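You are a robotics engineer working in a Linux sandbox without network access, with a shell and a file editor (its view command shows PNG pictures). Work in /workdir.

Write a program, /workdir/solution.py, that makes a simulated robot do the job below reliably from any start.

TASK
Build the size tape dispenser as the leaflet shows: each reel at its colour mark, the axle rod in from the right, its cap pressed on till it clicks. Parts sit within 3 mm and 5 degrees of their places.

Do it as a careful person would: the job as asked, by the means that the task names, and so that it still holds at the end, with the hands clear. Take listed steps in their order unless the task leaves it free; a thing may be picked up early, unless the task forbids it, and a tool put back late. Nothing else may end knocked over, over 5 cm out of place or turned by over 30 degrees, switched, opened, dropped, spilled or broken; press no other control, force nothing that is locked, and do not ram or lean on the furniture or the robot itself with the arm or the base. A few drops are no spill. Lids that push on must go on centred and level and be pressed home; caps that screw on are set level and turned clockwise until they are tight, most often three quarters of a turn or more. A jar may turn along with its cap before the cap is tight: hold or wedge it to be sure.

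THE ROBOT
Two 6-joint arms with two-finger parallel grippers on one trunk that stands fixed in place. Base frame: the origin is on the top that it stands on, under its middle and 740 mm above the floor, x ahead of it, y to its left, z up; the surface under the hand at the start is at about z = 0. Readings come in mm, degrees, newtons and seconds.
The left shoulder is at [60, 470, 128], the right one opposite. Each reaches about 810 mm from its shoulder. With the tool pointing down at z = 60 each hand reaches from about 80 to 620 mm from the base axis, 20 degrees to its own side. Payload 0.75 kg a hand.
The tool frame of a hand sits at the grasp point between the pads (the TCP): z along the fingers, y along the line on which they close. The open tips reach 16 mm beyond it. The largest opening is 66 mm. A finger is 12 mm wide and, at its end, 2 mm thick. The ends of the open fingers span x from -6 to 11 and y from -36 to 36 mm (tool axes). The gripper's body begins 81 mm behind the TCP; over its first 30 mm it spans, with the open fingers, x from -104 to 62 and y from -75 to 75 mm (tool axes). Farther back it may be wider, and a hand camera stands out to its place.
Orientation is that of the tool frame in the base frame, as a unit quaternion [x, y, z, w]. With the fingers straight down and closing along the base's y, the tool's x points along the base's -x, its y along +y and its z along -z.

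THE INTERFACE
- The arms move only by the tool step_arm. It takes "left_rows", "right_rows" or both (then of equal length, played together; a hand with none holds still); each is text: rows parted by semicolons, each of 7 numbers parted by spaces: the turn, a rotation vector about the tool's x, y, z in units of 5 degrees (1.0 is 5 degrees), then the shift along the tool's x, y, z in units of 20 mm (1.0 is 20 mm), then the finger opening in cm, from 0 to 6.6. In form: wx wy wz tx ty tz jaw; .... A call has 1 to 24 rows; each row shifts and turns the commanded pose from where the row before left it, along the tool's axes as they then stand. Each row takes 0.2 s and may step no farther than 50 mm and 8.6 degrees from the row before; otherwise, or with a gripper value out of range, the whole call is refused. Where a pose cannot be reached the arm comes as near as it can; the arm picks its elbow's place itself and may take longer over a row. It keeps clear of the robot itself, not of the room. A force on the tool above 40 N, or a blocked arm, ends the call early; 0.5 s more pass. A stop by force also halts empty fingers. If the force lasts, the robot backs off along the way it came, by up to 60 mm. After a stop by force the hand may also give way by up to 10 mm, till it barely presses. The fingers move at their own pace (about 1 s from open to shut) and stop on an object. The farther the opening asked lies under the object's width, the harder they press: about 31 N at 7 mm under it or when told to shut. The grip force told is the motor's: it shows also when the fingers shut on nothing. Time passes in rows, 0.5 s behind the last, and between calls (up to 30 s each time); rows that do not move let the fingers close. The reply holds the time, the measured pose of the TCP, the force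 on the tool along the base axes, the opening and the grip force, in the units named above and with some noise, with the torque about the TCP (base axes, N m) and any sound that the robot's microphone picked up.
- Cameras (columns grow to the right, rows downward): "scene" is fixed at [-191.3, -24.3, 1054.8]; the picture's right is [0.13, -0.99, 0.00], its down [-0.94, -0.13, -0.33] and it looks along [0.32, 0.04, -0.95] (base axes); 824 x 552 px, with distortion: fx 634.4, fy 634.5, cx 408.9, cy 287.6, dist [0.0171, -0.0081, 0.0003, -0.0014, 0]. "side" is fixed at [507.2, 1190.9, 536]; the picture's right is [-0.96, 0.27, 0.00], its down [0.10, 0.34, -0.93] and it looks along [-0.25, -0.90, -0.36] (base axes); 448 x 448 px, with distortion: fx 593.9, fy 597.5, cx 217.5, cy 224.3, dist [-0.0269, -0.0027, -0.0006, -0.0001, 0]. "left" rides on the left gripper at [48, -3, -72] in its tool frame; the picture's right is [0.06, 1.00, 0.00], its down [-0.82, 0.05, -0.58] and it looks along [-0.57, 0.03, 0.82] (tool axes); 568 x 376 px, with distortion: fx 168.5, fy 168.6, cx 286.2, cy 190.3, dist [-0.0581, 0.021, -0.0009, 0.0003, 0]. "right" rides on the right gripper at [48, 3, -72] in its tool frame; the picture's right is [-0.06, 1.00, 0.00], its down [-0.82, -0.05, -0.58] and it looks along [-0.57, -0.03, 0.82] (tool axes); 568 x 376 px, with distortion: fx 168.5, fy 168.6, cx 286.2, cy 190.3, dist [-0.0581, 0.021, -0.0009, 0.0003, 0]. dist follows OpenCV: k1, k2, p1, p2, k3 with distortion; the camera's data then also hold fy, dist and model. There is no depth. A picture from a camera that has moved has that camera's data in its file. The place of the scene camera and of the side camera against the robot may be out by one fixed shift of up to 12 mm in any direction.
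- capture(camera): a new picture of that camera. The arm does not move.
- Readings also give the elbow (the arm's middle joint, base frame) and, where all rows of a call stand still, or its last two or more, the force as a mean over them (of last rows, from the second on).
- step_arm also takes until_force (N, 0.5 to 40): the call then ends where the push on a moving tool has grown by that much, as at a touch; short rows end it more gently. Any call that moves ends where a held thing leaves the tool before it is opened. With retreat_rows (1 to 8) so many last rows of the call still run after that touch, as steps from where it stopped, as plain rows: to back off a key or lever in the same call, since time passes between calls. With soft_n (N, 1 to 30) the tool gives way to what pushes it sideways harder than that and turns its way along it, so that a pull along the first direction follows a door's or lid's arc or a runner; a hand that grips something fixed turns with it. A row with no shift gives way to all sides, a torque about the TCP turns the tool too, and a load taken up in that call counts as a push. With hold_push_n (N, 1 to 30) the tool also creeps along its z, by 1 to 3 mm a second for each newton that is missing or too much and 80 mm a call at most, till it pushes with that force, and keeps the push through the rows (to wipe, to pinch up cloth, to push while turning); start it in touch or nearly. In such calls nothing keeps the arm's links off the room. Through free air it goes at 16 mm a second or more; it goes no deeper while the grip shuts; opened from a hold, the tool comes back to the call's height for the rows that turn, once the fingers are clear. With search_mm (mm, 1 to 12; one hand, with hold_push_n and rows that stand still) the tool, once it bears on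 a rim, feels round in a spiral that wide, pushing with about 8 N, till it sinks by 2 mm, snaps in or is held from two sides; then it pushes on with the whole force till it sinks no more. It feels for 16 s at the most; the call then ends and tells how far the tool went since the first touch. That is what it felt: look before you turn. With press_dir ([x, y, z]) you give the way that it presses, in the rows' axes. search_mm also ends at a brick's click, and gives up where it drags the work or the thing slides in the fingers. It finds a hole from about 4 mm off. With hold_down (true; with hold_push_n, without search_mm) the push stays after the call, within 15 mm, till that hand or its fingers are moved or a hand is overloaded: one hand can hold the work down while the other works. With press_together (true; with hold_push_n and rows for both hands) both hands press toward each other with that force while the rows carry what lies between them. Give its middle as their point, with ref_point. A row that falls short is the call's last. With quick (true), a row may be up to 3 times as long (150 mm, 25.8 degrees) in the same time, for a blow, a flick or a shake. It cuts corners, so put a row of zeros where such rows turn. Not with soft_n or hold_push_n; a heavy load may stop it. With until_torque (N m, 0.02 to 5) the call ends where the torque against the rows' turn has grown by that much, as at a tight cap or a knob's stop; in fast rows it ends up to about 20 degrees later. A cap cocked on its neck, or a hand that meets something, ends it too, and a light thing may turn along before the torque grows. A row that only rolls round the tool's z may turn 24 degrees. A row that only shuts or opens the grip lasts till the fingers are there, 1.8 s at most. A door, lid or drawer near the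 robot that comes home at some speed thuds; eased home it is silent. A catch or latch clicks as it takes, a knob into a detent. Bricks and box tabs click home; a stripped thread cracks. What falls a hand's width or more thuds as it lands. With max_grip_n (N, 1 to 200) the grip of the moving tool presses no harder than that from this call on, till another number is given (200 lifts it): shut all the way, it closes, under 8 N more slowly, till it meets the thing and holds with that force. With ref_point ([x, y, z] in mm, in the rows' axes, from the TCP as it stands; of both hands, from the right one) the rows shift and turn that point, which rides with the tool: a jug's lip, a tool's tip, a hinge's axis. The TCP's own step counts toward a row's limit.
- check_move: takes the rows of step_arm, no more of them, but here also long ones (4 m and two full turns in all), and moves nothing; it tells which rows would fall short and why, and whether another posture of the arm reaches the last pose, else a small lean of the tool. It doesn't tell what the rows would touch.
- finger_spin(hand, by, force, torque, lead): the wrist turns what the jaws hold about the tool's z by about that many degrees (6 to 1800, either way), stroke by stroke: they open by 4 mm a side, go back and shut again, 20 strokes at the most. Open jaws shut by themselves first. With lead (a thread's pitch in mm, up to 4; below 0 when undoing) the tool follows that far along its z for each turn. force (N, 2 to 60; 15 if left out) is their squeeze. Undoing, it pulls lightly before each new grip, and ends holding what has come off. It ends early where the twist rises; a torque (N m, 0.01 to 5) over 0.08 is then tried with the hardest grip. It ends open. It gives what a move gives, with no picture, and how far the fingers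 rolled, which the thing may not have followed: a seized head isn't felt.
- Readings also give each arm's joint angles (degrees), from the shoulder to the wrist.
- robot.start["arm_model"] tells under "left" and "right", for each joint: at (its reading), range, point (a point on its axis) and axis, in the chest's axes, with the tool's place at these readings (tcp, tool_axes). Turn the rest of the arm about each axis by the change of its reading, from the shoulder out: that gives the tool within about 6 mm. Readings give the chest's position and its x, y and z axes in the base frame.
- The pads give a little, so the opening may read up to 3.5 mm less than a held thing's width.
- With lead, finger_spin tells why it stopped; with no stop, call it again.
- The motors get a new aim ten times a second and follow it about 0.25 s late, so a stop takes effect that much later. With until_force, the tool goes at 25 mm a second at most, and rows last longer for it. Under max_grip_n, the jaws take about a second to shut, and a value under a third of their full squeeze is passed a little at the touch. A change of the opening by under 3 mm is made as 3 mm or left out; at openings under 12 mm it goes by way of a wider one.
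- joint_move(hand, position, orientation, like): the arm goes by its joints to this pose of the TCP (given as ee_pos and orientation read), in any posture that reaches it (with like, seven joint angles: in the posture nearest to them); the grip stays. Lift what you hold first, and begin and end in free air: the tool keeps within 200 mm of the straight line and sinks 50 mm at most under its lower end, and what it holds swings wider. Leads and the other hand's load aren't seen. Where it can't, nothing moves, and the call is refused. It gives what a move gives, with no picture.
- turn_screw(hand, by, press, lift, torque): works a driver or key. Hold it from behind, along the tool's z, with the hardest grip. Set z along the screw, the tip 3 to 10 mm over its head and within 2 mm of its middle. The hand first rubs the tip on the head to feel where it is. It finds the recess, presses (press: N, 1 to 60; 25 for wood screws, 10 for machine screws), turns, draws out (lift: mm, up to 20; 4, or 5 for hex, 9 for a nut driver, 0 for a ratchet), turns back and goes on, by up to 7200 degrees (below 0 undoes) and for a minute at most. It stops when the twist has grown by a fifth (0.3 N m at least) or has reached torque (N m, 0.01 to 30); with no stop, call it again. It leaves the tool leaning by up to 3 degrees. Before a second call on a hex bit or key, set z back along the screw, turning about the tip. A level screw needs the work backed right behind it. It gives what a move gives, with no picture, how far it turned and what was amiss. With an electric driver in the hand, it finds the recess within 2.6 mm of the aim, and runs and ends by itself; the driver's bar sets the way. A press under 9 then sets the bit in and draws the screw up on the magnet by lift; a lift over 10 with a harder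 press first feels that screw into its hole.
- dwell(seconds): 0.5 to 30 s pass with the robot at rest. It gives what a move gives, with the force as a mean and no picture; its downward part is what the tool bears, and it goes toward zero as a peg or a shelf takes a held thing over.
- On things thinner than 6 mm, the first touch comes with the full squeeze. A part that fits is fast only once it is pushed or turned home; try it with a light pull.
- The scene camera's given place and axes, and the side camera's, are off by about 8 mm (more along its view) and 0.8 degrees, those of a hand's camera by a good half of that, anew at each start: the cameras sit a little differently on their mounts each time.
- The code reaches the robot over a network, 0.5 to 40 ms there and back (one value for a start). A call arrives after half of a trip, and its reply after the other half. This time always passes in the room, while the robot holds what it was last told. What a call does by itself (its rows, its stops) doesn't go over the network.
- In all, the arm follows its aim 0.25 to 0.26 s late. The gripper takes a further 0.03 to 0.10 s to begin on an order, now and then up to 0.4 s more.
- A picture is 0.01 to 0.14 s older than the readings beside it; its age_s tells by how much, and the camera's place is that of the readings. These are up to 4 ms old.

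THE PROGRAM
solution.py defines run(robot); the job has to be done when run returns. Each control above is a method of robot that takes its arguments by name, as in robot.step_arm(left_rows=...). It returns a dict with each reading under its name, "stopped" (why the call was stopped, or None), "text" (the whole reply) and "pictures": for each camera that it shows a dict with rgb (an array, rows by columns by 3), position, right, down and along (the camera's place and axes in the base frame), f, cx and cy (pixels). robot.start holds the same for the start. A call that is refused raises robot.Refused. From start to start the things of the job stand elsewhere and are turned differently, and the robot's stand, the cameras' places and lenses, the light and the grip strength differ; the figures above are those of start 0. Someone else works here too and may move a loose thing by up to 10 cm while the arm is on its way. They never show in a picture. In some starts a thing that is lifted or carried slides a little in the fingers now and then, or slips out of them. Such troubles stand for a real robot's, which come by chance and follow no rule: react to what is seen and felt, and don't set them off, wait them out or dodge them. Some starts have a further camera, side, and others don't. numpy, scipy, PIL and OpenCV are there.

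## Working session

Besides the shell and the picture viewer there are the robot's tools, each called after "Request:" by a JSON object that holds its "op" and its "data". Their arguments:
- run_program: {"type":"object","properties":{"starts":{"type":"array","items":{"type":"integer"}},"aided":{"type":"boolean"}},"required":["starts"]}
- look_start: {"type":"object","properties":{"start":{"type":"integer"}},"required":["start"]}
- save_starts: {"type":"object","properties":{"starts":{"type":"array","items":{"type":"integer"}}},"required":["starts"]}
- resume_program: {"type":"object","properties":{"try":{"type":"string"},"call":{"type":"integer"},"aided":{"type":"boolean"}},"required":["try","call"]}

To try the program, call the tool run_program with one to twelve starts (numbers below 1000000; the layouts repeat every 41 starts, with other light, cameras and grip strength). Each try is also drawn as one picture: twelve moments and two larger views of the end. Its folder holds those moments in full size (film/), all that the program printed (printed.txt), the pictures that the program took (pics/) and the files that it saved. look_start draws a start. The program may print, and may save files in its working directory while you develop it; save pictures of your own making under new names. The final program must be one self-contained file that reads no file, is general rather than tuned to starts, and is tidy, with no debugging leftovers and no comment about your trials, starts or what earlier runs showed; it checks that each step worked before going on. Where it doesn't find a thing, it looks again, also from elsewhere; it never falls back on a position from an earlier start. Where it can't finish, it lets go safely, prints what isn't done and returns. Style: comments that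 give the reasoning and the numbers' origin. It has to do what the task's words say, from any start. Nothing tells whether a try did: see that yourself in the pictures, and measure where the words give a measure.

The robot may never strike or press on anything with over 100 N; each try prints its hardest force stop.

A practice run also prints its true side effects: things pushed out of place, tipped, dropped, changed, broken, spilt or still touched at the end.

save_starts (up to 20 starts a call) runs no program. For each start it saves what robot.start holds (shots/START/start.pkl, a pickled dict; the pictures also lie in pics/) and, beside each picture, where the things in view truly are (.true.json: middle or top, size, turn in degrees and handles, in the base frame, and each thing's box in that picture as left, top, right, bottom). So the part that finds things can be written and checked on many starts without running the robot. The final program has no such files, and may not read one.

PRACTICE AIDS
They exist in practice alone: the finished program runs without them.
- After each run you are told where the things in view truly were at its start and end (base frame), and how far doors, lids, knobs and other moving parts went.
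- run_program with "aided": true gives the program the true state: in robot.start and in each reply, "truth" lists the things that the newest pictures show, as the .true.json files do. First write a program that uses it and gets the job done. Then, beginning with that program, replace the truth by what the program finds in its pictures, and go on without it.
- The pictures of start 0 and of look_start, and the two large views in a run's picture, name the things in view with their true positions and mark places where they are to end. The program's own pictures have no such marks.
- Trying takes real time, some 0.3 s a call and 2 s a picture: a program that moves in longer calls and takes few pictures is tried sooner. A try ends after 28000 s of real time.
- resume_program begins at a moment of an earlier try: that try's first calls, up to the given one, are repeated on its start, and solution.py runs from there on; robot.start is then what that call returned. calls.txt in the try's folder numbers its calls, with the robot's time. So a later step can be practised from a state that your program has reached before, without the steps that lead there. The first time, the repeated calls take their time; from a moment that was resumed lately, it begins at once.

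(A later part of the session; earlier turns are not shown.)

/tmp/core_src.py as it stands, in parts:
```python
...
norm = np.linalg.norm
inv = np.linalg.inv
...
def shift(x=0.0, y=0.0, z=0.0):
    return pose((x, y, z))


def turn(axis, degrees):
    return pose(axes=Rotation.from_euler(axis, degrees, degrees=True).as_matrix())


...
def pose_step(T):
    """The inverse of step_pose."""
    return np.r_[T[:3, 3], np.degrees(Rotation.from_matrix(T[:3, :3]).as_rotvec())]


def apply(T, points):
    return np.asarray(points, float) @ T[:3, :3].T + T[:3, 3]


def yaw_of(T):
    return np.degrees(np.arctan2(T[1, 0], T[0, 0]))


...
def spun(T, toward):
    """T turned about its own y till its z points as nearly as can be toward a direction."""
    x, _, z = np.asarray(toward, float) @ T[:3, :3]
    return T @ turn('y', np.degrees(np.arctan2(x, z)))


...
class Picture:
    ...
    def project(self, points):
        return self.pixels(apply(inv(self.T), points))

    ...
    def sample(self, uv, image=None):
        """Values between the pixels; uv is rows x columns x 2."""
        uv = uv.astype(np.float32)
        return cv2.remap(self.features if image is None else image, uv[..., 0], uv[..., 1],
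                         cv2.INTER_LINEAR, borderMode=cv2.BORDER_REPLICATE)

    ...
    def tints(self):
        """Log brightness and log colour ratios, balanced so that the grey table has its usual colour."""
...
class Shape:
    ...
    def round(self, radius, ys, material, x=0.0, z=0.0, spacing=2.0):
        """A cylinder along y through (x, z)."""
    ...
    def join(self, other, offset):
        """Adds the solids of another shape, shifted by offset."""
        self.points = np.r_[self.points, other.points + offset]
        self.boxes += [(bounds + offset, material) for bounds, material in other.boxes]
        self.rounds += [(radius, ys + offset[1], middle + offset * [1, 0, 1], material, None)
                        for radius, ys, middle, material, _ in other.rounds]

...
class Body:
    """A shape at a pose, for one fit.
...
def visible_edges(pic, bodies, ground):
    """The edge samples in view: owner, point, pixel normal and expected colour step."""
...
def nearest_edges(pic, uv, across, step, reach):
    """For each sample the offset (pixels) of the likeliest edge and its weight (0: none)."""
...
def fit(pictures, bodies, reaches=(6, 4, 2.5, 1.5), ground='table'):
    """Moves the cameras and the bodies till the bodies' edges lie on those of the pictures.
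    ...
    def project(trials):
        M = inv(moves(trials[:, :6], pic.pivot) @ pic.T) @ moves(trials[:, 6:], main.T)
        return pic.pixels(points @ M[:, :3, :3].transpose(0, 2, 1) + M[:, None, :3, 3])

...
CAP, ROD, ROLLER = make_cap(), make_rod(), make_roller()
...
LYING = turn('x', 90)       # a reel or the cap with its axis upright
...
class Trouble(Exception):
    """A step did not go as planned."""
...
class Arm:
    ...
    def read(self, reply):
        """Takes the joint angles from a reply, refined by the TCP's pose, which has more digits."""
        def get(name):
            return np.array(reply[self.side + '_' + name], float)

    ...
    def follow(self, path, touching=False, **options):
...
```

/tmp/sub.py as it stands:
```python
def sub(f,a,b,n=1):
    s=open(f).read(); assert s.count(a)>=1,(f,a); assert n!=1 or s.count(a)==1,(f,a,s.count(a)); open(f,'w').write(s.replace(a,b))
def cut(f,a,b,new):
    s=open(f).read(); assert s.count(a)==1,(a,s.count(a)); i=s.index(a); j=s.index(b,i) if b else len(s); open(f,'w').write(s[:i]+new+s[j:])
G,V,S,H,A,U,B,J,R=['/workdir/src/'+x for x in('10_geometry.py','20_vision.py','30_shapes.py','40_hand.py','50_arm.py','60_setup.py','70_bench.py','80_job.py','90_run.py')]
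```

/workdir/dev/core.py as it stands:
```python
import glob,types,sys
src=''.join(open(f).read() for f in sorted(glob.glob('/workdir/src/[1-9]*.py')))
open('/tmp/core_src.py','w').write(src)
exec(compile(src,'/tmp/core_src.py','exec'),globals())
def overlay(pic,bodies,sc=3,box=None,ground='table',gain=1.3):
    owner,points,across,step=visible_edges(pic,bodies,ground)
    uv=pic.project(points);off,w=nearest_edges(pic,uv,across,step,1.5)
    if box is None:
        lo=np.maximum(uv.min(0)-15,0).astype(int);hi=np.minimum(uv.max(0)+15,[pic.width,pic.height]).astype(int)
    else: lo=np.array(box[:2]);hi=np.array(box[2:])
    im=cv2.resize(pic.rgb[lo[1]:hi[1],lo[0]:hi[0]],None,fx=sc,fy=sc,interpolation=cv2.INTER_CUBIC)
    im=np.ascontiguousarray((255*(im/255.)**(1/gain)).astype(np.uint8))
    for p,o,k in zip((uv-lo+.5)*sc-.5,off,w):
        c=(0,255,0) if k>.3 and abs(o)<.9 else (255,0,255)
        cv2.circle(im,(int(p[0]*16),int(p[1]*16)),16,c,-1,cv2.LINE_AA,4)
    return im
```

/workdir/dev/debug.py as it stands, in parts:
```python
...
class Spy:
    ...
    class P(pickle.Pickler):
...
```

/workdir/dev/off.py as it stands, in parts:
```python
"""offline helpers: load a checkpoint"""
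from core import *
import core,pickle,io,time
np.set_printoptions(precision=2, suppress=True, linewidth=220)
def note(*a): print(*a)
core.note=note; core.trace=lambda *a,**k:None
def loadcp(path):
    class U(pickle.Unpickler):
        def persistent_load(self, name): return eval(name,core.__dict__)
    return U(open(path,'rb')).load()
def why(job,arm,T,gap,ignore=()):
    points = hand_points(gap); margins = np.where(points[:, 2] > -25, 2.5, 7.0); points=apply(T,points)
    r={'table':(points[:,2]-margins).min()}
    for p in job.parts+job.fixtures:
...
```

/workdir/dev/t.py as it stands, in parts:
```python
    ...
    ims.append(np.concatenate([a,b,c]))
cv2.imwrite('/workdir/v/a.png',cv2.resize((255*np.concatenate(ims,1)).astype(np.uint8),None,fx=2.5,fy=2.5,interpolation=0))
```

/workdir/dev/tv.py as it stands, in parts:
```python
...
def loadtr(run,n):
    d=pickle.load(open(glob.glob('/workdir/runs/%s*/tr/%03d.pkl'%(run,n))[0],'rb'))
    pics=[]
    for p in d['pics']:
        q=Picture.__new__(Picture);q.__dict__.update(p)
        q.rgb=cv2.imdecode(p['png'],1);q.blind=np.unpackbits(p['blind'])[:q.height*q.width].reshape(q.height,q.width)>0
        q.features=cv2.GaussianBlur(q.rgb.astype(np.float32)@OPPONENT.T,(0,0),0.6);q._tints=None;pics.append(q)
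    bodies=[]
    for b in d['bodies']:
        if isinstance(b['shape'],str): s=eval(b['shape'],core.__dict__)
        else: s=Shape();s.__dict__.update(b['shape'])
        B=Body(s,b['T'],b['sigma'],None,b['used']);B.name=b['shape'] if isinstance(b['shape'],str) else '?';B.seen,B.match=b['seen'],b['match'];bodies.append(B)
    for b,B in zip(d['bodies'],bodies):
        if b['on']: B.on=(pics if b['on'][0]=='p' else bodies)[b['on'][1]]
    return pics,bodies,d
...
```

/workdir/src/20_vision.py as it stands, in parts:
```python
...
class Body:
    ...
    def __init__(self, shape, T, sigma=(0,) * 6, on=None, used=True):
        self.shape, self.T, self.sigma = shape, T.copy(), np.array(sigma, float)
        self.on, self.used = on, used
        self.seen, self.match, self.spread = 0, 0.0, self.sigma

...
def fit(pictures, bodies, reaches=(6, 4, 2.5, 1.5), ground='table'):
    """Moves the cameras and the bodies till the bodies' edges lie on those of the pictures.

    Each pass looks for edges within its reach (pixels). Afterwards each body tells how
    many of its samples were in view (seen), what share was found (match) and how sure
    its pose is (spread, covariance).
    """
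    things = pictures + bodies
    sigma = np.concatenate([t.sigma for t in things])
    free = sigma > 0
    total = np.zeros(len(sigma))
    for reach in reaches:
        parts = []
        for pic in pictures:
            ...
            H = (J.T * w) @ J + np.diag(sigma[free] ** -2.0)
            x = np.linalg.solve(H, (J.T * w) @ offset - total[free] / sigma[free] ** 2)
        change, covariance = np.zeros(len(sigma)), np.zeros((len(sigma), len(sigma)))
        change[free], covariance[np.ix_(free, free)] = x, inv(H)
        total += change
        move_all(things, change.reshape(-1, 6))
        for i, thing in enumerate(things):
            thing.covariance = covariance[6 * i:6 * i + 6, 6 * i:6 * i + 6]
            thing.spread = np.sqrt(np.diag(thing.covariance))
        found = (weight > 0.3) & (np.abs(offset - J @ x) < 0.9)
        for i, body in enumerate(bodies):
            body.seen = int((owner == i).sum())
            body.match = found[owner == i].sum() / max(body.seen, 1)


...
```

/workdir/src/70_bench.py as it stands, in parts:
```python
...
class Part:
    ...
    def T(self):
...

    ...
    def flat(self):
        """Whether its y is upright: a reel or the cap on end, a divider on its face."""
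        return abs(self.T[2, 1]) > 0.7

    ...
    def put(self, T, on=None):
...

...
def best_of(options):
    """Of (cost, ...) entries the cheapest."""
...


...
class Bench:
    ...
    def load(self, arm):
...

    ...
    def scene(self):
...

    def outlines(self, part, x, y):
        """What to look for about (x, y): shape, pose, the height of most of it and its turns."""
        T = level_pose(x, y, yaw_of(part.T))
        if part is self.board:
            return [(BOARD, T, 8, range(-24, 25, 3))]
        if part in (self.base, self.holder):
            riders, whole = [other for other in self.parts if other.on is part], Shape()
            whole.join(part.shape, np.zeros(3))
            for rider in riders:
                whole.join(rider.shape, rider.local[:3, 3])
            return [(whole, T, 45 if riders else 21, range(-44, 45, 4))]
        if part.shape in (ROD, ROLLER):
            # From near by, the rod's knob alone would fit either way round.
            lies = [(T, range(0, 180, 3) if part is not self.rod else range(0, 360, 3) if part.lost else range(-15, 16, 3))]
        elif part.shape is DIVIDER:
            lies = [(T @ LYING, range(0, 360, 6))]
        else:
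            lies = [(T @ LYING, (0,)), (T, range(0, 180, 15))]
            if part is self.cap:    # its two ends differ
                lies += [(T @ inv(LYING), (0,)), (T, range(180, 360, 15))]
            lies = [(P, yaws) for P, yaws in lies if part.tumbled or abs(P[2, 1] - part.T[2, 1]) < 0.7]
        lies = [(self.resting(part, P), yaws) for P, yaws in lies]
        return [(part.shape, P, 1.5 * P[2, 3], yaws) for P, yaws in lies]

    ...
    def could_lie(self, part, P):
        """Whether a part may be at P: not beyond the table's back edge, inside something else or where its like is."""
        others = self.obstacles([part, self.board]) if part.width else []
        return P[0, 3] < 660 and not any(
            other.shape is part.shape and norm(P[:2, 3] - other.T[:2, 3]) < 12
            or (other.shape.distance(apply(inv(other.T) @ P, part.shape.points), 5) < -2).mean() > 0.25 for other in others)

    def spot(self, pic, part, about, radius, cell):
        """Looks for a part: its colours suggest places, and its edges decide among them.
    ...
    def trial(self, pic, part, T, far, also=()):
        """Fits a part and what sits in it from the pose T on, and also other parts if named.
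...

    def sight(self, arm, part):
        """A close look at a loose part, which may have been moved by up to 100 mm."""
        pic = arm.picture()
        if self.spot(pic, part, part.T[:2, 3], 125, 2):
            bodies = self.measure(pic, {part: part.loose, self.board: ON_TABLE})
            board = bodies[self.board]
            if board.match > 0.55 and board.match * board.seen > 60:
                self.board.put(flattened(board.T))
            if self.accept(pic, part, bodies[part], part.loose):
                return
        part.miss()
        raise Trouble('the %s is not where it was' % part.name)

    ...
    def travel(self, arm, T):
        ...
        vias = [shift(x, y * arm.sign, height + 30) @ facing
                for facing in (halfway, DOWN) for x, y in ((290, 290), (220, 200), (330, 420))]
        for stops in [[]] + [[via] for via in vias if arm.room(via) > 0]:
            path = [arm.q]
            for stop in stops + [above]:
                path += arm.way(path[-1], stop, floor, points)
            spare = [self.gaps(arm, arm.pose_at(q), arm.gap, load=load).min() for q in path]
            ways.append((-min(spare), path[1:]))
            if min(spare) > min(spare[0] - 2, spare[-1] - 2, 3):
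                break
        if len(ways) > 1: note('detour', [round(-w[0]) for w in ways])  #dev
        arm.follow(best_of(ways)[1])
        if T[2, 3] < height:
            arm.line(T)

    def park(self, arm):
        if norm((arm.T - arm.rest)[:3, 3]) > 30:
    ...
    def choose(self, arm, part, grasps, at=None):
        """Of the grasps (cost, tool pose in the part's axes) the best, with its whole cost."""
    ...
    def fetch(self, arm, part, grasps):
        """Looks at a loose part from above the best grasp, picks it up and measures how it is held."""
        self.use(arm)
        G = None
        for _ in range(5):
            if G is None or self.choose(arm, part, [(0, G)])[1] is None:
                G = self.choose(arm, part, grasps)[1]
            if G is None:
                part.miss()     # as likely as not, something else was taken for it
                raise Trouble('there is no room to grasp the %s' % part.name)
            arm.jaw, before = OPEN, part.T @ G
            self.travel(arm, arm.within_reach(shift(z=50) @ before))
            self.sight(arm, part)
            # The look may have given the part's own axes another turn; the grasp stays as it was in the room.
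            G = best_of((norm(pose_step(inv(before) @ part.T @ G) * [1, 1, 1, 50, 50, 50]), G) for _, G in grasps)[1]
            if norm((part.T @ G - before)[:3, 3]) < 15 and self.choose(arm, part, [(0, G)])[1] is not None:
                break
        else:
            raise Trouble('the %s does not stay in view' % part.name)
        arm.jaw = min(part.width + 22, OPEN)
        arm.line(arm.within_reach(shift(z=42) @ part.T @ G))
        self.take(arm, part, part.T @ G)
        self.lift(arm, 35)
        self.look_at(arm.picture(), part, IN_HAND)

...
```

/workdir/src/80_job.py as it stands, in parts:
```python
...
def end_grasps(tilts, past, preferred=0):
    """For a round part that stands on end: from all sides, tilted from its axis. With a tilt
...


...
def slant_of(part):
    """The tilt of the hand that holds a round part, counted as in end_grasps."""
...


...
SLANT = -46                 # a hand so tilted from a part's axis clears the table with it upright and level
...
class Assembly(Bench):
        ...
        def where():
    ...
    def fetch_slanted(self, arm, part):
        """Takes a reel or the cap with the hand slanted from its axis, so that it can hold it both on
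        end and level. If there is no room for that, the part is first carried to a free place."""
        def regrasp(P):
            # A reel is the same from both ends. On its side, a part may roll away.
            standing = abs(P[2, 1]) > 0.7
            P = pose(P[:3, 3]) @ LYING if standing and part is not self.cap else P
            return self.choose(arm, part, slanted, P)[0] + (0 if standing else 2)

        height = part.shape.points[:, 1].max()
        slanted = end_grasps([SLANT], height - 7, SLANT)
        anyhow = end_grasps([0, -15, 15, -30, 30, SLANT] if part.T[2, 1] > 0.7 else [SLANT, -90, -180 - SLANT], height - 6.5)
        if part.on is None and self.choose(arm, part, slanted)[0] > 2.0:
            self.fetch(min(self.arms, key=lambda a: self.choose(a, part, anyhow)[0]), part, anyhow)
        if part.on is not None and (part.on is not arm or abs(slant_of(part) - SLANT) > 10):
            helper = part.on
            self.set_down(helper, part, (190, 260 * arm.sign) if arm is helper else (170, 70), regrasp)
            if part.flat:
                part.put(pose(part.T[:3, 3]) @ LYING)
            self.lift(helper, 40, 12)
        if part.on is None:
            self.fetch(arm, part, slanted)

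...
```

```bash
cd /workdir/runs; for s in 72 74 75 76; do echo "== $s"; python -c "
import pickle;print([(e['centre'],e.get('yaw'),e.get('tilt')) for e in pickle.load(open('036_start$s/end.pkl','rb')) if 'cap' in e['name']])"; sed -n '/DROPPED cap/,$p' 036_start$s/log.txt | grep -E "TROUBLE|DROPPED|spot cap|fit cap|took|lowered" | head -24 | cut -c1-130 | sed 's/array//; s/np\.//'; done
```

```text
== 72
[([70.0, 103.0, 11.0], 119.0, 88)]
[837 1294s] DROPPED cap [196.18  99.19 117.18]
[841 1301s] spot cap 0.99 (([ 72., 105.,   5.]), 27, False_)
[879 1387s] spot cap 1.23 (([ 73., 101.,   9.]), -58, False_)
[879 1387s] fit cap 0.90 [ 0.03 -0.   -0.13  0.    0.   -0.  ]
[886 1405s] spot cap 1.13 (([ 71., 101.,  11.]), 33, False_)
[886 1405s] fit cap 0.79 [-0.01 -0.01  0.03  0.    0.    0.05]
[893 1422s] spot cap 1.21 (([ 73., 101.,   9.]), -58, False_)
[893 1422s] fit cap 0.92 [ 0.06 -0.01 -0.31  0.    0.   -0.15]
[900 1440s] spot cap 1.12 (([ 72., 101.,  12.]), 32, False_)
[900 1440s] fit cap 0.77 [ 0.04 -0.    0.06  0.    0.   -0.2 ]
[907 1458s] spot cap 1.25 (([ 74., 101.,   9.]), -58, False_)
[907 1458s] fit cap 0.94 [ 0.07 -0.01 -0.33  0.    0.    0.09]
[907 1458s] TROUBLE the cap does not stay in view
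[949 1549s] spot cap 1.12 (([ 71., 100.,  10.]), -148, False_)
[949 1549s] fit cap 0.76 [-0.28 -0.03  0.55  0.    0.   -0.42]
[949 1549s] TROUBLE there is no room to grasp the cap
[954 1560s] spot cap 0.88 (([ 72., 105.,   4.]), 27, False_)
[992 1646s] spot cap 1.14 (([ 74., 101.,   9.]), -58, False_)
[992 1646s] fit cap 0.91 [ 0.06 -0.01 -0.36  0.    0.   -0.11]
[999 1664s] spot cap 1.04 (([ 71., 101.,  11.]), 32, False_)
[999 1664s] fit cap 0.76 [-0.03 -0.   -0.07  0.    0.    0.07]
[1006 1682s] spot cap 1.14 (([ 73., 101.,   9.]), -58, False_)
[1006 1682s] fit cap 0.94 [ 0.05 -0.01 -0.19  0.    0.    0.03]
[1013 1699s] spot cap 0.96 (([ 71., 101.,  11.]), 32, False_)
== 74
[([208.0, 112.0, 11.0], 180.0, 90)]
[917 1425s] DROPPED cap [168.02  78.76 119.2 ]
[921 1433s] spot cap 1.14 (([210., 112.,   8.]), -1, False_)
[956 1506s] spot cap 1.31 (([211., 110.,  10.]), -91, False_)
[956 1506s] fit cap 0.90 [-0.01  0.    0.1   0.    0.    0.03]
[956 1506s] TROUBLE there is no room to grasp the cap
[961 1518s] spot cap 1.03 (([211., 112.,   7.]), -1, False_)
[996 1591s] spot cap 1.21 (([211., 110.,  11.]), -92, False_)
[996 1591s] fit cap 0.87 [-0.02 -0.02  0.1   0.    0.   -0.11]
[996 1591s] TROUBLE there is no room to grasp the cap
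[1001 1602s] spot cap 0.97 (([210., 112.,   9.]), 0, False_)
[1036 1675s] spot cap 1.11 (([211., 110.,  10.]), 89, False_)
[1036 1675s] fit cap 0.87 [0.03 0.   0.14 0.   0.   0.11]
[1043 1693s] spot cap 1.09 (([212., 111.,   9.]), -1, False_)
[1043 1693s] fit cap 0.94 [ 0.03 -0.01 -0.1   0.    0.    0.01]
[1050 1710s] spot cap 1.08 (([211., 110.,  10.]), -91, False_)
[1050 1710s] fit cap 0.88 [-0.03 -0.01  0.06  0.    0.    0.2 ]
[1050 1710s] TROUBLE there is no room to grasp the cap
[1055 1722s] spot cap 0.85 None
[1055 1722s] spot cap 0.85 None
[1058 1728s] spot cap 0.85 None
[1061 1732s] spot cap 0.85 None
[1064 1736s] spot cap 0.85 None
[1067 1741s] spot cap 0.85 None
[1071 1749s] spot cap 0.85 None
== 75
[([214.0, 24.0, 11.0], 133.0, 87)]
[693 1074s] DROPPED cap [160.85  48.04  57.57]
[698 1082s] spot cap 1.19 (([220.,  27.,  11.]), -45, False_)
[734 1167s] spot cap 1.16 (([218.,  27.,  15.]), -136, False_)
[734 1167s] fit cap 0.64 [-0.36 -0.06 -0.62  0.    0.    0.5 ]
[739 1176s] spot cap 1.24 (([219.,  27.,   9.]), 136, False_)
[739 1176s] fit cap 0.92 [-0.   -0.01 -0.03  0.    0.    0.03]
[739 1176s] TROUBLE row 13 steps farther than a row can; nothing moved
[782 1278s] spot cap 1.41 (([219.,  27.,  11.]), 44, False_)
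[782 1278s] fit cap 0.88 [-0.11  0.01  0.5   0.    0.   -0.04]
[787 1286s] spot cap 1.33 (([219.,  25.,   9.]), 136, False_)
[787 1286s] fit cap 0.92 [ 0.12 -0.02  0.55  0.    0.    0.02]
[792 1295s] spot cap 1.34 (([220.,  27.,  11.]), 44, False_)
[792 1295s] fit cap 0.81 [ 0.02 -0.    0.15  0.    0.    1.14]
[797 1304s] spot cap 1.33 (([219.,  25.,  10.]), 135, False_)
[797 1304s] fit cap 0.94 [-0.02 -0.01 -0.14  0.    0.    0.16]
[802 1313s] spot cap 1.36 (([220.,  27.,  10.]), 45, False_)
[802 1313s] fit cap 0.77 [-0.03 -0.01  0.02  0.    0.    0.49]
[802 1313s] TROUBLE the cap does not stay in view
[846 1419s] spot cap 1.32 (([219.,  25.,  10.]), 136, False_)
[846 1419s] fit cap 0.93 [-0.01  0.   -0.04  0.    0.    0.02]
[851 1428s] spot cap 1.21 (([219.,  27.,  11.]), 46, False_)
[851 1428s] fit cap 0.64 [-0.64  0.03  0.7   0.    0.    0.3 ]
[856 1437s] spot cap 1.32 (([219.,  25.,  10.]), 135, False_)
[856 1437s] fit cap 0.92 [-0.02  0.01 -0.14  0.    0.    0.01]
== 76
[([185.0, 47.0, 10.0], 87.0, 0)]
[736 1145s] DROPPED cap [185.25  46.64  26.46]
[741 1154s] spot cap 1.11 (([182.,  47.,   9.]), -120, True_)
[772 1218s] TROUBLE there is no room to grasp the cap
[775 1222s] spot cap 1.02 (([182.,  47.,  10.]), -120, True_)
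[806 1286s] TROUBLE there is no room to grasp the cap
[809 1291s] spot cap 0.93 (([182.,  47.,  10.]), -120, True_)
[840 1353s] TROUBLE there is no room to grasp the cap
[843 1358s] spot cap 0.85 None
[843 1358s] spot cap 0.85 None
[846 1365s] spot cap 0.85 None
[849 1369s] spot cap 0.85 None
[853 1379s] spot cap 1.09 (([184.,  44.,   9.]), -120, True_)
[884 1444s] TROUBLE there is no room to grasp the cap
[887 1449s] spot cap 0.85 None
[887 1449s] spot cap 0.85 None
[890 1456s] spot cap 0.85 None
[893 1459s] spot cap 0.85 None
[897 1470s] spot cap 1.00 (([185.,  44.,   9.]), -120, True_)
[928 1536s] TROUBLE there is no room to grasp the cap
```

```bash
cd /workdir/dev; cat tv.py | head -30; cat > t3.py <<'E'
from off import *
from tv import loadtr
import re
rows=[];cases=[]
for s,k in ((72,4),(74,4),(75,4),(71,2)):
    d='036_start%d'%s; log=open('/workdir/runs/'+d+'/log.txt').read(); log=log[log.index('DROPPED cap'):]
    ns=[int(n) for n in re.findall(r'#(\d+) cap\+board',log)][:k]
    for n in ns:
        pics,B,dd=loadtr(d,n); pic=pics[0]
        b=[b for b in B if b.name=='CAP'][0]
        e=[e for e in dd['truth'] if 'cap' in e['name']][0]
        cases.append((d,n))
        uv=pic.project(b.T[:3,3]).astype(int)
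        rows.append(cv2.resize(np.ascontiguousarray(pic.rgb[uv[1]-32:uv[1]+32,uv[0]-32:uv[0]+32]),None,fx=3.4,fy=3.4,interpolation=cv2.INTER_CUBIC))
        print(d,n,round(yaw_of(b.T)),e['yaw'],e['tilt'])
pickle.dump(cases,open('/tmp/capcases.pkl','wb'))
while len(rows)%7: rows.append(0*rows[0])
cv2.imwrite('/workdir/v/a.png',np.concatenate([np.concatenate(rows[i:i+7],1) for i in range(0,len(rows),7)])[...,::-1])
E
python t3.py
```

```text
"""tv.py run n [n...] : overlay of traces"""
from core import *
import core
from common import mont,save,glob,pickle
def loadtr(run,n):
    d=pickle.load(open(glob.glob('/workdir/runs/%s*/tr/%03d.pkl'%(run,n))[0],'rb'))
    pics=[]
    for p in d['pics']:
        q=Picture.__new__(Picture);q.__dict__.update(p)
        q.rgb=cv2.imdecode(p['png'],1);q.blind=np.unpackbits(p['blind'])[:q.height*q.width].reshape(q.height,q.width)>0
        q.features=cv2.GaussianBlur(q.rgb.astype(np.float32)@OPPONENT.T,(0,0),0.6);q._tints=None;pics.append(q)
    bodies=[]
    for b in d['bodies']:
        if isinstance(b['shape'],str): s=eval(b['shape'],core.__dict__)
        else: s=Shape();s.__dict__.update(b['shape'])
        B=Body(s,b['T'],b['sigma'],None,b['used']);B.name=b['shape'] if isinstance(b['shape'],str) else '?';B.seen,B.match=b['seen'],b['match'];bodies.append(B)
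    for b,B in zip(d['bodies'],bodies):
        if b['on']: B.on=(pics if b['on'][0]=='p' else bodies)[b['on'][1]]
    return pics,bodies,d
if __name__=='__main__':
    args=sys.argv[1:];raw='-r' in args;full='-f' in args;args=[a for a in args if a[0]!='-']
    ims=[];lab=[]
    for a in args:
        if not a.isdigit() or a is args[0]: run=a;continue
        pics,bodies,d=loadtr(run,int(a))
        for p in pics:
            im=overlay(p,bodies,3,(0,0,p.width,p.height) if full else None)
            if raw: im=(255*(p.rgb/255.)**(1/1.3)).astype(np.uint8)
            f=min(900/im.shape[1],640/im.shape[0]);ims.append(cv2.resize(im,None,fx=f,fy=f,interpolation=cv2.INTER_AREA if f<1 else cv2.INTER_CUBIC));lab.append(a+' '+d['tag'])
    mont(ims,2 if len(ims)>1 else 1,'a.png',lab=lab)
036_start72 215 -58 119.0 88
036_start72 221 33 119.0 88
036_start72 227 -58 119.0 88
036_start72 233 32 119.0 88
036_start74 243 -90 180.0 90
036_start74 263 -92 180.0 90
036_start74 283 89 180.0 90
036_start74 289 -1 180.0 90
036_start75 218 -136 133.0 87
036_start75 229 136 133.0 87
036_start75 245 44 133.0 87
036_start75 252 136 133.0 87
036_start71 221 0 -19.0 0
```

View /workdir/v/a.png

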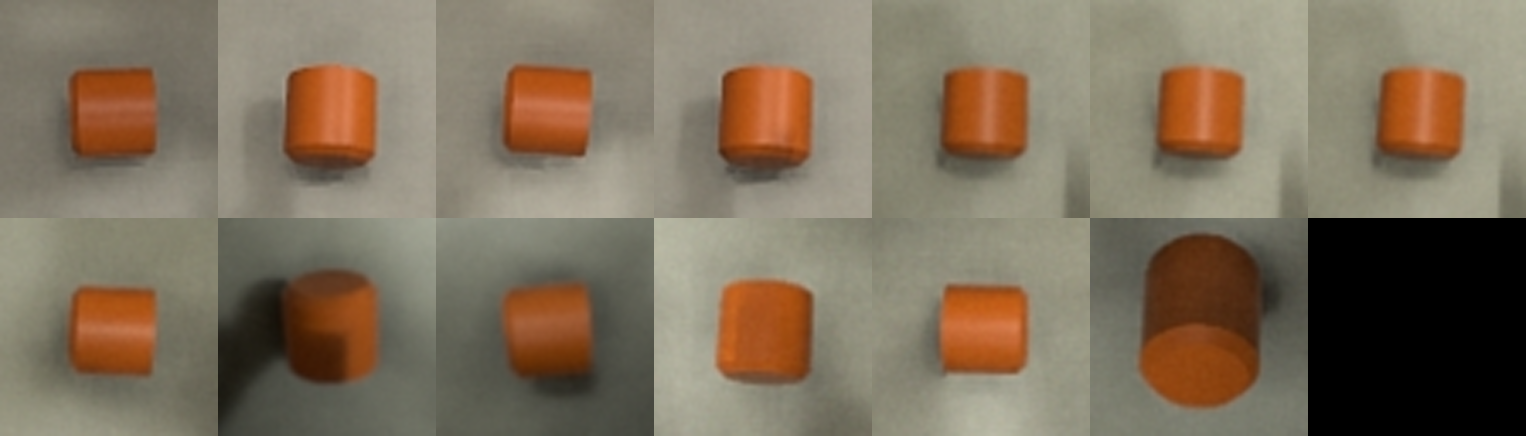

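```bash
cd /workdir/dev; cat > t3.py <<'E'
from off import *
from tv import loadtr
for d,n in pickle.load(open('/tmp/capcases.pkl','rb'))[:-1]:
    pics,B,dd=loadtr(d,n); pic=pics[0]
    b=[b for b in B if b.name=='CAP'][0]
    e=[e for e in dd['truth'] if 'cap' in e['name']][0]
    out=[]
    for k in range(4):
        c=Body(CAP,shift(*b.T[:3,3])@turn('z',e['yaw']+90*k),(6,6,6,0,0,10))
        fit([pic],[c],(7,5,3,2,1.5))
        o,p,a,s=visible_edges(pic,[c],'table'); off,w=nearest_edges(pic,pic.project(p),a,s,1.5)
        tight=((np.abs(off)<0.45)*w).mean()
        # shading: spread of brightness along the axis against across it
        u,v=np.meshgrid(np.linspace(-7,7,15),np.linspace(-7,6,15))
        pts=apply(spun(c.T,pic.T[:3,3]-c.T[:3,3]),np.stack([u,v,np.sqrt(120-u*u)],-1))
        L=pic.sample(pic.project(pts),pic.tints())
        out.append('%.2f %.2f %.2f'%(c.match,tight,L.mean(0).var(0).sum()**.5-L.mean(1).var(0).sum()**.5))
    print(d[-2:],n,' | '.join(out))
E
python t3.py
```

```text
72 215 0.89 0.72 0.29 | 0.67 0.55 -0.28 | 0.90 0.90 0.29 | 0.74 0.54 -0.27
72 221 0.72 0.55 0.28 | 0.71 0.47 -0.22 | 0.91 0.84 0.28 | 0.79 0.54 -0.25
72 227 0.89 0.75 0.28 | 0.67 0.54 -0.27 | 0.94 0.92 0.28 | 0.74 0.61 -0.26
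72 233 0.73 0.47 0.29 | 0.80 0.59 -0.24 | 0.93 0.82 0.30 | 0.78 0.58 -0.25
74 243 0.80 0.58 0.31 | 0.90 0.83 -0.29 | 0.81 0.66 0.31 | 0.88 0.80 -0.29
74 263 0.71 0.56 0.31 | 0.87 0.78 -0.28 | 0.85 0.61 0.30 | 0.90 0.77 -0.29
74 283 0.78 0.55 0.30 | 0.88 0.81 -0.28 | 0.85 0.63 0.30 | 0.85 0.77 -0.29
74 289 0.85 0.75 0.30 | 0.66 0.50 -0.28 | 0.94 0.88 0.30 | 0.72 0.41 -0.28
75 218 0.93 0.72 0.13 | 0.61 0.49 -0.07 | 0.70 0.53 0.14 | 0.66 0.50 -0.00
75 229 0.92 0.79 0.33 | 0.64 0.47 -0.37 | 0.89 0.72 0.32 | 0.58 0.43 -0.34
75 245 0.93 0.79 0.13 | 0.83 0.60 -0.12 | 0.83 0.50 0.13 | 0.85 0.61 -0.12
75 252 0.92 0.79 0.22 | 0.65 0.55 -0.21 | 0.88 0.79 0.22 | 0.79 0.67 -0.21
```

```bash
cd /workdir/runs; sed -n '/DROPPED green/,$p' 036_start73/log.txt | grep -E "TROUBLE|DROPPED|spot |reply|detour" | head -14 | cut -c1-220; echo; grep -B4 "did not get" 036_start75/log.txt | cut -c1-200; echo; sed -n '/DROPPED rod/,$p' 036_start70/log.txt | grep -E "TROUBLE|DROPPED|spot |fit rod" | head -8 | cut -c1-160; echo; sed -n '/DROPPED roller/,$p' 036_start71/log.txt | grep -E "TROUBLE|DROPPED|spot |fit roller|took" | head -24 | cut -c1-160; grep -E "^ *4(8[7-9]|9[0-2])" 036_start73/calls.txt | cut -c1-200; cd ../dev; python - <<'E'
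import cv2,glob,numpy as np
ims=[cv2.imread(sorted(glob.glob('/workdir/runs/036_start%d/pics/*scene.png'%s))[-1]) for s in (70,71)]
cv2.imwrite('/workdir/v/a.png',np.concatenate(ims,1))
E
```

```text
[464 737s] DROPPED green reel [ 220.61 -222.75  139.16]
[467 741s] spot green reel 0.85 None
[467 741s] spot green reel 1.01 (array([-75.,  75.,  34.]), 4, np.False_)
[489 782s] detour [-39, -49, -45, -44, -46, -45, -42]
[492 795s]    reply step_arm {'left hand out of reach, approached as far as the arm can': "row 6 (row 6: the arm would meet the robot's body; short by 4.0 mm and 1.0 degrees)"}
[492 795s] TROUBLE the left arm did not get where it was sent
[494 799s] detour [-38, -46, -47, -41, -43, -45, -39]
[520 853s] detour [-40, -49, -45, -44, -46, -45, -42]
[523 865s]    reply step_arm {'left hand out of reach, approached as far as the arm can': "row 5 (row 5: the arm would meet the robot's body; short by 10.0 mm and 3.0 degrees)"}
[523 865s] TROUBLE the left arm did not get where it was sent
[525 869s] detour [-41, -49, -49, -46, -45, -47, -44]
[551 923s] detour [-39, -49, -45, -44, -46, -45, -42]
[554 936s]    reply step_arm {'left hand out of reach, approached as far as the arm can': "row 5 (row 5: the arm would meet the robot's body; short by 6.0 mm and 2.0 degrees)"}
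[554 936s] TROUBLE the left arm did not get where it was sent

[908 1552s] fit cap 0.91 [ 0.03 -0.    0.11  0.    0.    0.03]
[909 1557s]    reply step_arm {'right hand out of reach, approached as far as the arm can': 'row 9 (row 9: joint 6 at its end (1 is at the shoulder); short by 2.0 mm and 5.0 degrees)'}
[910 1558s]    reply step_arm {'right hand out of reach, approached as far as the arm can': 'row 1 (row 1: joint 6 at its end (1 is at the shoulder); short by 5.0 mm and 5.0 degrees)'}
[911 1559s]    reply step_arm {'right hand out of reach, approached as far as the arm can': 'row 2 (row 2: joint 6 at its end (1 is at the shoulder); short by 3.0 mm and 2.0 degrees)'}
[911 1559s] TROUBLE the right arm did not get where it was sent

[648 1027s] DROPPED rod [ 322.02 -344.13  127.18]
[651 1030s] spot rod 1.32 (array([ 316., -326.,   19.]), -51, np.False_)
[680 1101s] TROUBLE there is no room to grasp the rod
[683 1105s] spot rod 1.22 (array([ 316., -326.,   19.]), -51, np.False_)
[712 1177s] TROUBLE there is no room to grasp the rod
[715 1181s] spot rod 1.15 (array([ 316., -326.,   19.]), -51, np.False_)
[744 1252s] TROUBLE there is no room to grasp the rod
[747 1256s] spot rod 1.03 (array([ 316., -326.,   19.]), -51, np.False_)

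[885 1393s] DROPPED roller [365.22 -88.02 136.16]
[888 1398s] spot roller 1.44 (array([ 348., -137.,   14.]), 134, np.False_)
[925 1478s] fit roller 0.69 [-0.03  0.15 -0.35 -0.47  0.    0.08]
[930 1492s] spot roller 1.12 (array([ 312., -168.,   26.]), 146, np.False_)
[930 1492s] fit roller 0.62 [ 0.24  0.89  2.69 -1.79 -0.    0.21]
[935 1499s] spot roller 1.07 (array([ 312., -168.,   12.]), 148, np.False_)
[935 1499s] fit roller 0.61 [-0.   -0.01  0.26 -0.26 -0.   -0.  ]
[940 1506s] spot roller 1.05 (array([ 340., -126.,   11.]), 147, np.False_)
[940 1506s] fit roller 0.64 [-0.04  0.46 -0.32  1.22  0.03 -0.06]
[945 1514s] spot roller 1.14 (array([ 326., -145.,   36.]), 147, np.False_)
[945 1514s] fit roller 0.71 [ 0.18 -0.03  3.35 -0.95  0.    0.14]
[950 1521s] spot roller 0.89 (array([ 339., -128.,   10.]), 146, np.False_)
[950 1521s] fit roller 0.52 [-0.01 -0.25 -0.08 -0.67 -0.    0.05]
[950 1521s] TROUBLE the roller does not stay in view
[992 1610s] fit roller 0.68 [-0.02 -0.03 -0.49 -0.52  0.    0.09]
[997 1624s] spot roller 1.11 (array([ 309., -171.,   30.]), 147, np.False_)
[997 1624s] fit roller 0.63 [0.07 1.45 1.86 0.   0.   0.17]
[1002 1631s] spot roller 1.04 (array([ 310., -170.,   14.]), 148, np.False_)
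[1002 1631s] fit roller 0.57 [ 0.01 -0.1   0.15  0.36  0.   -0.01]
[1007 1637s] spot roller 1.08 (array([ 339., -127.,   15.]), 147, np.False_)
[1007 1637s] fit roller 0.67 [-0.07 -0.04 -0.19 -0.36 -0.    0.  ]
[1012 1645s] spot roller 1.06 (array([ 342., -122.,   21.]), 146, np.False_)
[1012 1645s] fit roller 0.61 [ 0.05 -1.18  0.85  0.93  0.02 -0.04]
[1017 1653s] took roller 0.00
487 775.0 s dwell
488 775.0 s capture
489 782.6 s step_arm
490 788.7 s step_arm
491 794.0 s step_arm
492 795.7 s step_arm
```

View /workdir/v/a.png

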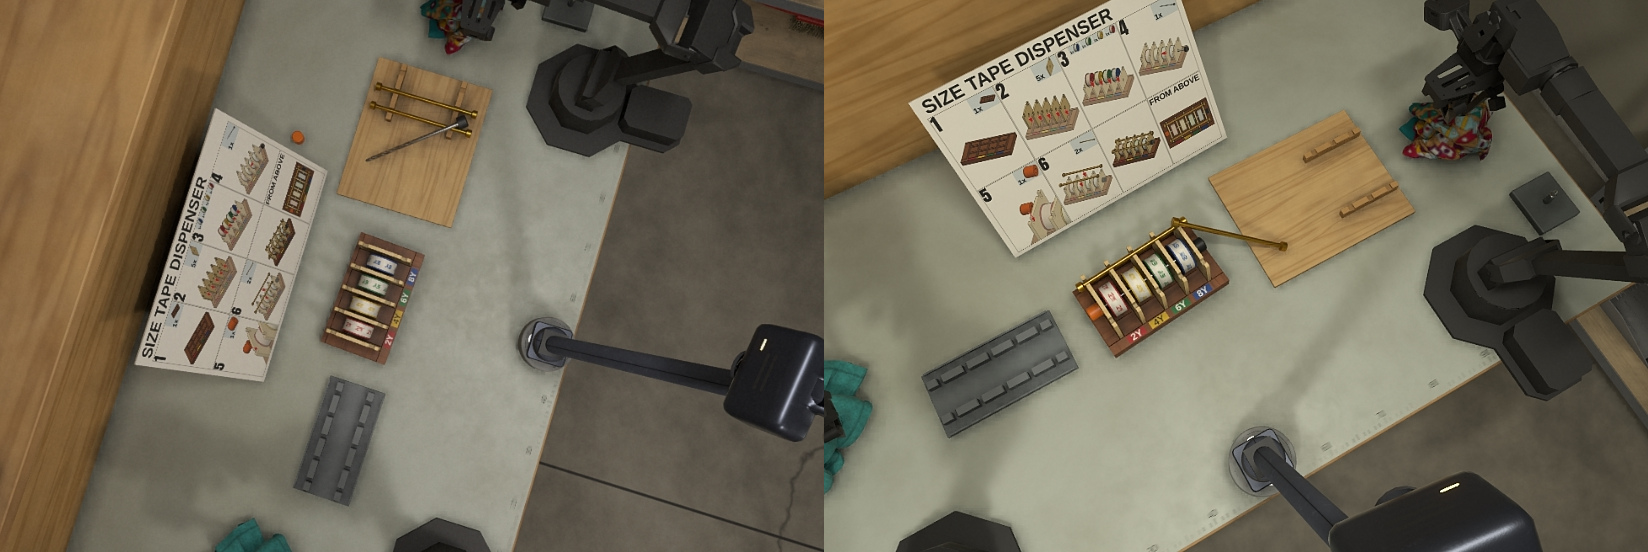

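```bash
cd /workdir/dev; python - <<'E'
exec(open('/tmp/sub.py').read())
sub(V,'''    many of its samples were in view (seen), what share was found (match) and how sure
    its pose is (spread, covariance).''','''    many of its samples were in view (seen), what share was found (match), what share
    within half a pixel (exact) and how sure its pose is (covariance).''')
sub(V,'''            thing.spread = np.sqrt(np.diag(thing.covariance))
        found = (weight > 0.3) & (np.abs(offset - J @ x) < 0.9)
        for i, body in enumerate(bodies):
            body.seen = int((owner == i).sum())
            body.match = found[owner == i].sum() / max(body.seen, 1)
''','''        left = np.where(weight > 0.3, np.abs(offset - J @ x), np.inf)
        for i, body in enumerate(bodies):
            body.seen = int((owner == i).sum())
            body.match, body.exact = ((left[owner == i] < limit).sum() / max(body.seen, 1) for limit in (0.9, 0.45))
''')
sub(V,"self.seen, self.match, self.spread = 0, 0.0, self.sigma","self.seen, self.match, self.exact = 0, 0.0, 0.0")
sub(B,'''    def sight(self, arm, part):''','''    def orient_cap(self, pic):
        """A tumbled cap's outline is nearly square. Its shading runs along its axis, and its chamfer marks its closed end."""
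        def banding(T):
            x, y = np.meshgrid(np.arange(-7, 7.1), np.arange(-7, 6.1))
            side = apply(spun(T, (pic.T - T)[:3, 3]), np.stack([x, y, np.sqrt(11 ** 2 - x ** 2)], -1))
            tints = pic.sample(pic.project(side), pic.tints())
            return norm(tints.mean(0).std(0)) - norm(tints.mean(1).std(0))

        cap = self.cap
        T = cap.T if cap.flat else max(cap.T, cap.T @ turn('z', 90), key=banding)
        fits = [self.trial(pic, cap, T @ turn('z', flip), False)[1][cap] for flip in (0, 180)]
        note('cap ends', [round(body.exact, 2) for body in fits], round(yaw_of(T)), T[2, 1])
        cap.put(max(fits, key=lambda body: body.exact).T)

    def sight(self, arm, part):''')
sub(B,'''        if self.spot(pic, part, part.T[:2, 3], 125, 2):
''','''        if self.spot(pic, part, part.T[:2, 3], 125, 2):
            if part is self.cap and (part.tumbled or not part.flat):
                self.orient_cap(pic)
''')
sub(B,'''        """Whether a part may be at P: not beyond the table's back edge, inside''','''        """Whether a part may be at P: not beyond the table's edges, inside''')
sub(B,"return P[0, 3] < 660 and","return -30 < P[0, 3] < 660 and")
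sub(B,'''            if min(spare) > min(spare[0] - 2, spare[-1] - 2, 3):
                break
        if len(ways) > 1: note('detour', [round(-w[0]) for w in ways])  #dev
        arm.follow(best_of(ways)[1])
''','''            if min(spare) > min(spare[0] - 2, spare[-1] - 2, 3):
                break
        if len(ways) > 1: note('detour', [round(-w[0]) for w in ways])  #dev
        crowding, path = best_of(ways)
        if crowding > max(-spare[0], -spare[-1], 0) + 12:
            raise Trouble('there is no clear way for the %s arm' % arm.side)
        arm.follow(path)
''')
sub(B,'''            if norm((part.T @ G - before)[:3, 3]) < 15 and self.choose''','''            change = pose_step(inv(before) @ part.T @ G)
            if norm(change[:3]) < 15 and norm(change[3:]) < 25 and self.choose''')
sub(J,'''        anyhow = end_grasps([0, -15, 15, -30, 30, SLANT] if part.T[2, 1] > 0.7 else [SLANT, -90, -180 - SLANT], height - 6.5)
''','''        anyhow = end_grasps([0, -15, 15, -30, 30, SLANT, -90, -180 - SLANT], height - 6.5)
        # A cap on its head has to be laid on its side first.
        anyhow += [(cost + 2, turn('x', 180) @ G) for cost, G in slanted]
''')
sub(J,'''        if part.on is not None and (part.on is not arm or abs(slant_of(part) - SLANT) > 10):
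''','''        wrong_end = part is self.cap and part.local[2, 1] > 0
        if part.on is not None and (part.on is not arm or wrong_end or abs(slant_of(part) - SLANT) > 10):
''')
E
grep -n "spread" ../src/*.py; cat > t3.py <<'E'
from off import *
from tv import loadtr
import re
# standing caps in normal runs: is the closed end recognised?
for d in sorted(glob.glob('/workdir/runs/034_*'))[:12]:
    log=open(d+'/log.txt').read()
    for n in re.findall(r'#(\d+) cap\+board',log)[:3]:
        pics,B,dd=loadtr(d.split('/')[-1],int(n)); pic=pics[0]
        job=loadcp(sorted(glob.glob(d+'/cp_*rod.pkl'))[0])
        job.cap.put([b for b in B if b.name=='CAP'][0].T)
        L=[];core.note=lambda *a:L.append(a)
        job.orient_cap(pic); print(d[-2:],L[-1][1],end='; ')
E
python t3.py | sed 's/np.float64//g'
```

```text
51 [(0.88), (0.89)]; 51 [(0.82), (0.83)]; 51 [(0.94), (0.93)]; 59 [(1.0), (1.0)]; 59 [(0.92), (0.88)]; 60 [(0.72), (0.69)]; 61 [(0.93), (0.89)]; 61 [(0.89), (0.87)]; 62 [(1.0), (1.0)]; 62 [(0.98), (0.85)]; 63 [(0.9), (0.91)]; 63 [(0.96), (0.86)]; 64 [(0.97), (0.97)]; 64 [(0.97), (0.86)]; 65 [(0.86), (0.9)]; 65 [(0.93), (0.82)]; 66 [(0.95), (0.92)]; 66 [(0.98), (0.87)]; 67 [(0.87), (0.79)]; 67 [(0.93), (0.9)]; 68 [(0.91), (0.92)]; 68 [(0.89), (0.84)]; 69 [(0.9), (0.92)]; 69 [(0.99), (1.0)]; 69 [(0.79), (0.78)]; 
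```

```bash
cd /workdir/dev; python - <<'E'
exec(open('/tmp/sub.py').read())
sub(J,'''        # A cap on its head has to be laid on its side first.
        anyhow += [(cost + 2, turn('x', 180) @ G) for cost, G in slanted]
''','')
sub(J,'''        wrong_end = part is self.cap and part.local[2, 1] > 0
''','')
sub(J,"part.on is not arm or wrong_end or","part.on is not arm or")
sub(B,'''            lies = [(T @ LYING, (0,)), (T, range(0, 180, 15))]
            if part is self.cap:    # its two ends differ
                lies += [(T @ inv(LYING), (0,)), (T, range(180, 360, 15))]
            lies = [(P, yaws) for P, yaws in lies if part.tumbled or abs(P[2, 1] - part.T[2, 1]) < 0.7]
''','''            lies = [(T @ LYING, (0,))] * (part.tumbled or part.flat)
            lies += [(T, range(0, 180, 15))] * (part.tumbled or not part.flat)
''')
sub(B,'''"""A tumbled cap's outline is nearly square. Its shading runs along its axis, and its chamfer marks its closed end."""''','''"""On its side, the cap looks square. Its shading runs along its axis; a chamfer marks its closed end."""''')
sub(B,"T = cap.T if cap.flat else max(cap.T","T = max(cap.T")
sub(B,"if part is self.cap and (part.tumbled or not part.flat):","if part is self.cap and not part.flat:")
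sub(B,"        return abs(self.T[2, 1]) > 0.7","        return bool(abs(self.T[2, 1]) > 0.7)")
E
sed -n '/def outlines/,/def behind/p' ../src/70_bench.py; cat > t3.py <<'E'
from off import *
from tv import loadtr
for d,n in pickle.load(open('/tmp/capcases.pkl','rb'))[:-1]:
    pics,B,dd=loadtr(d,n); pic=pics[0]
    job=loadcp(sorted(glob.glob('/workdir/runs/'+d+'/cp_*surveyed.pkl'))[-1])
    e=[e for e in dd['truth'] if 'cap' in e['name']][0]
    job.cap.put([b for b in B if b.name=='CAP'][0].T); job.cap.tumbled=True
    core.note=lambda *a:None
    job.left.picture=lambda:pic
    job.sight(job.left,job.cap)
    sl=end_grasps([SLANT],3,SLANT); an=end_grasps([0, -15, 15, -30, 30, SLANT, -90, -180 - SLANT], 3.5)
    print(d[-2:],round((yaw_of(job.cap.T)-e['yaw'])%360),job.cap.flat,[round(job.choose(a,job.cap,g)[0],1) for a in job.arms for g in (sl,an)])
E
python t3.py | sed 's/np.float64//g'
```

```text
    def outlines(self, part, x, y):
        """What to look for about (x, y): shape, pose, the height of most of it and its turns."""
        T = level_pose(x, y, yaw_of(part.T))
        if part is self.board:
            return [(BOARD, T, 8, range(-24, 25, 3))]
        if part in (self.base, self.holder):
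            riders, whole = [other for other in self.parts if other.on is part], Shape()
            whole.join(part.shape, np.zeros(3))
            for rider in riders:
                whole.join(rider.shape, rider.local[:3, 3])
            return [(whole, T, 45 if riders else 21, range(-44, 45, 4))]
        if part.shape in (ROD, ROLLER):
            # From near by, the rod's knob alone would fit either way round.
            lies = [(T, range(0, 180, 3) if part is not self.rod else range(0, 360, 3) if part.lost else range(-15, 16, 3))]
        elif part.shape is DIVIDER:
            lies = [(T @ LYING, range(0, 360, 6))]
        else:
            lies = [(T @ LYING, (0,))] * (part.tumbled or part.flat)
            lies += [(T, range(0, 180, 15))] * (part.tumbled or not part.flat)
        lies = [(self.resting(part, P), yaws) for P, yaws in lies]
        return [(part.shape, P, 1.5 * P[2, 3], yaws) for P, yaws in lies]

    def behind_leaflet(self, eye, point):
72 183 False [(1.0), (1.6), inf, (3.1)]
72 183 False [(1.0), (1.6), inf, (3.1)]
72 183 False [(1.0), (1.6), inf, (3.1)]
72 183 False [(1.0), (1.6), inf, (3.1)]
74 179 False [(1.1), (1.7), inf, (7.4)]
74 179 False [(1.1), (1.7), inf, (7.4)]
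74 179 False [(1.1), (1.7), inf, (7.4)]
74 179 False [(1.1), (1.7), inf, (7.5)]
75 91 True [(0.7), (0.3), (0.8), (0.3)]
75 3 False [(1.1), (1.7), (1.1), (1.7)]
75 2 False [(1.1), (1.7), (1.1), (1.7)]
75 3 False [(1.1), (1.7), (1.1), (1.7)]
```

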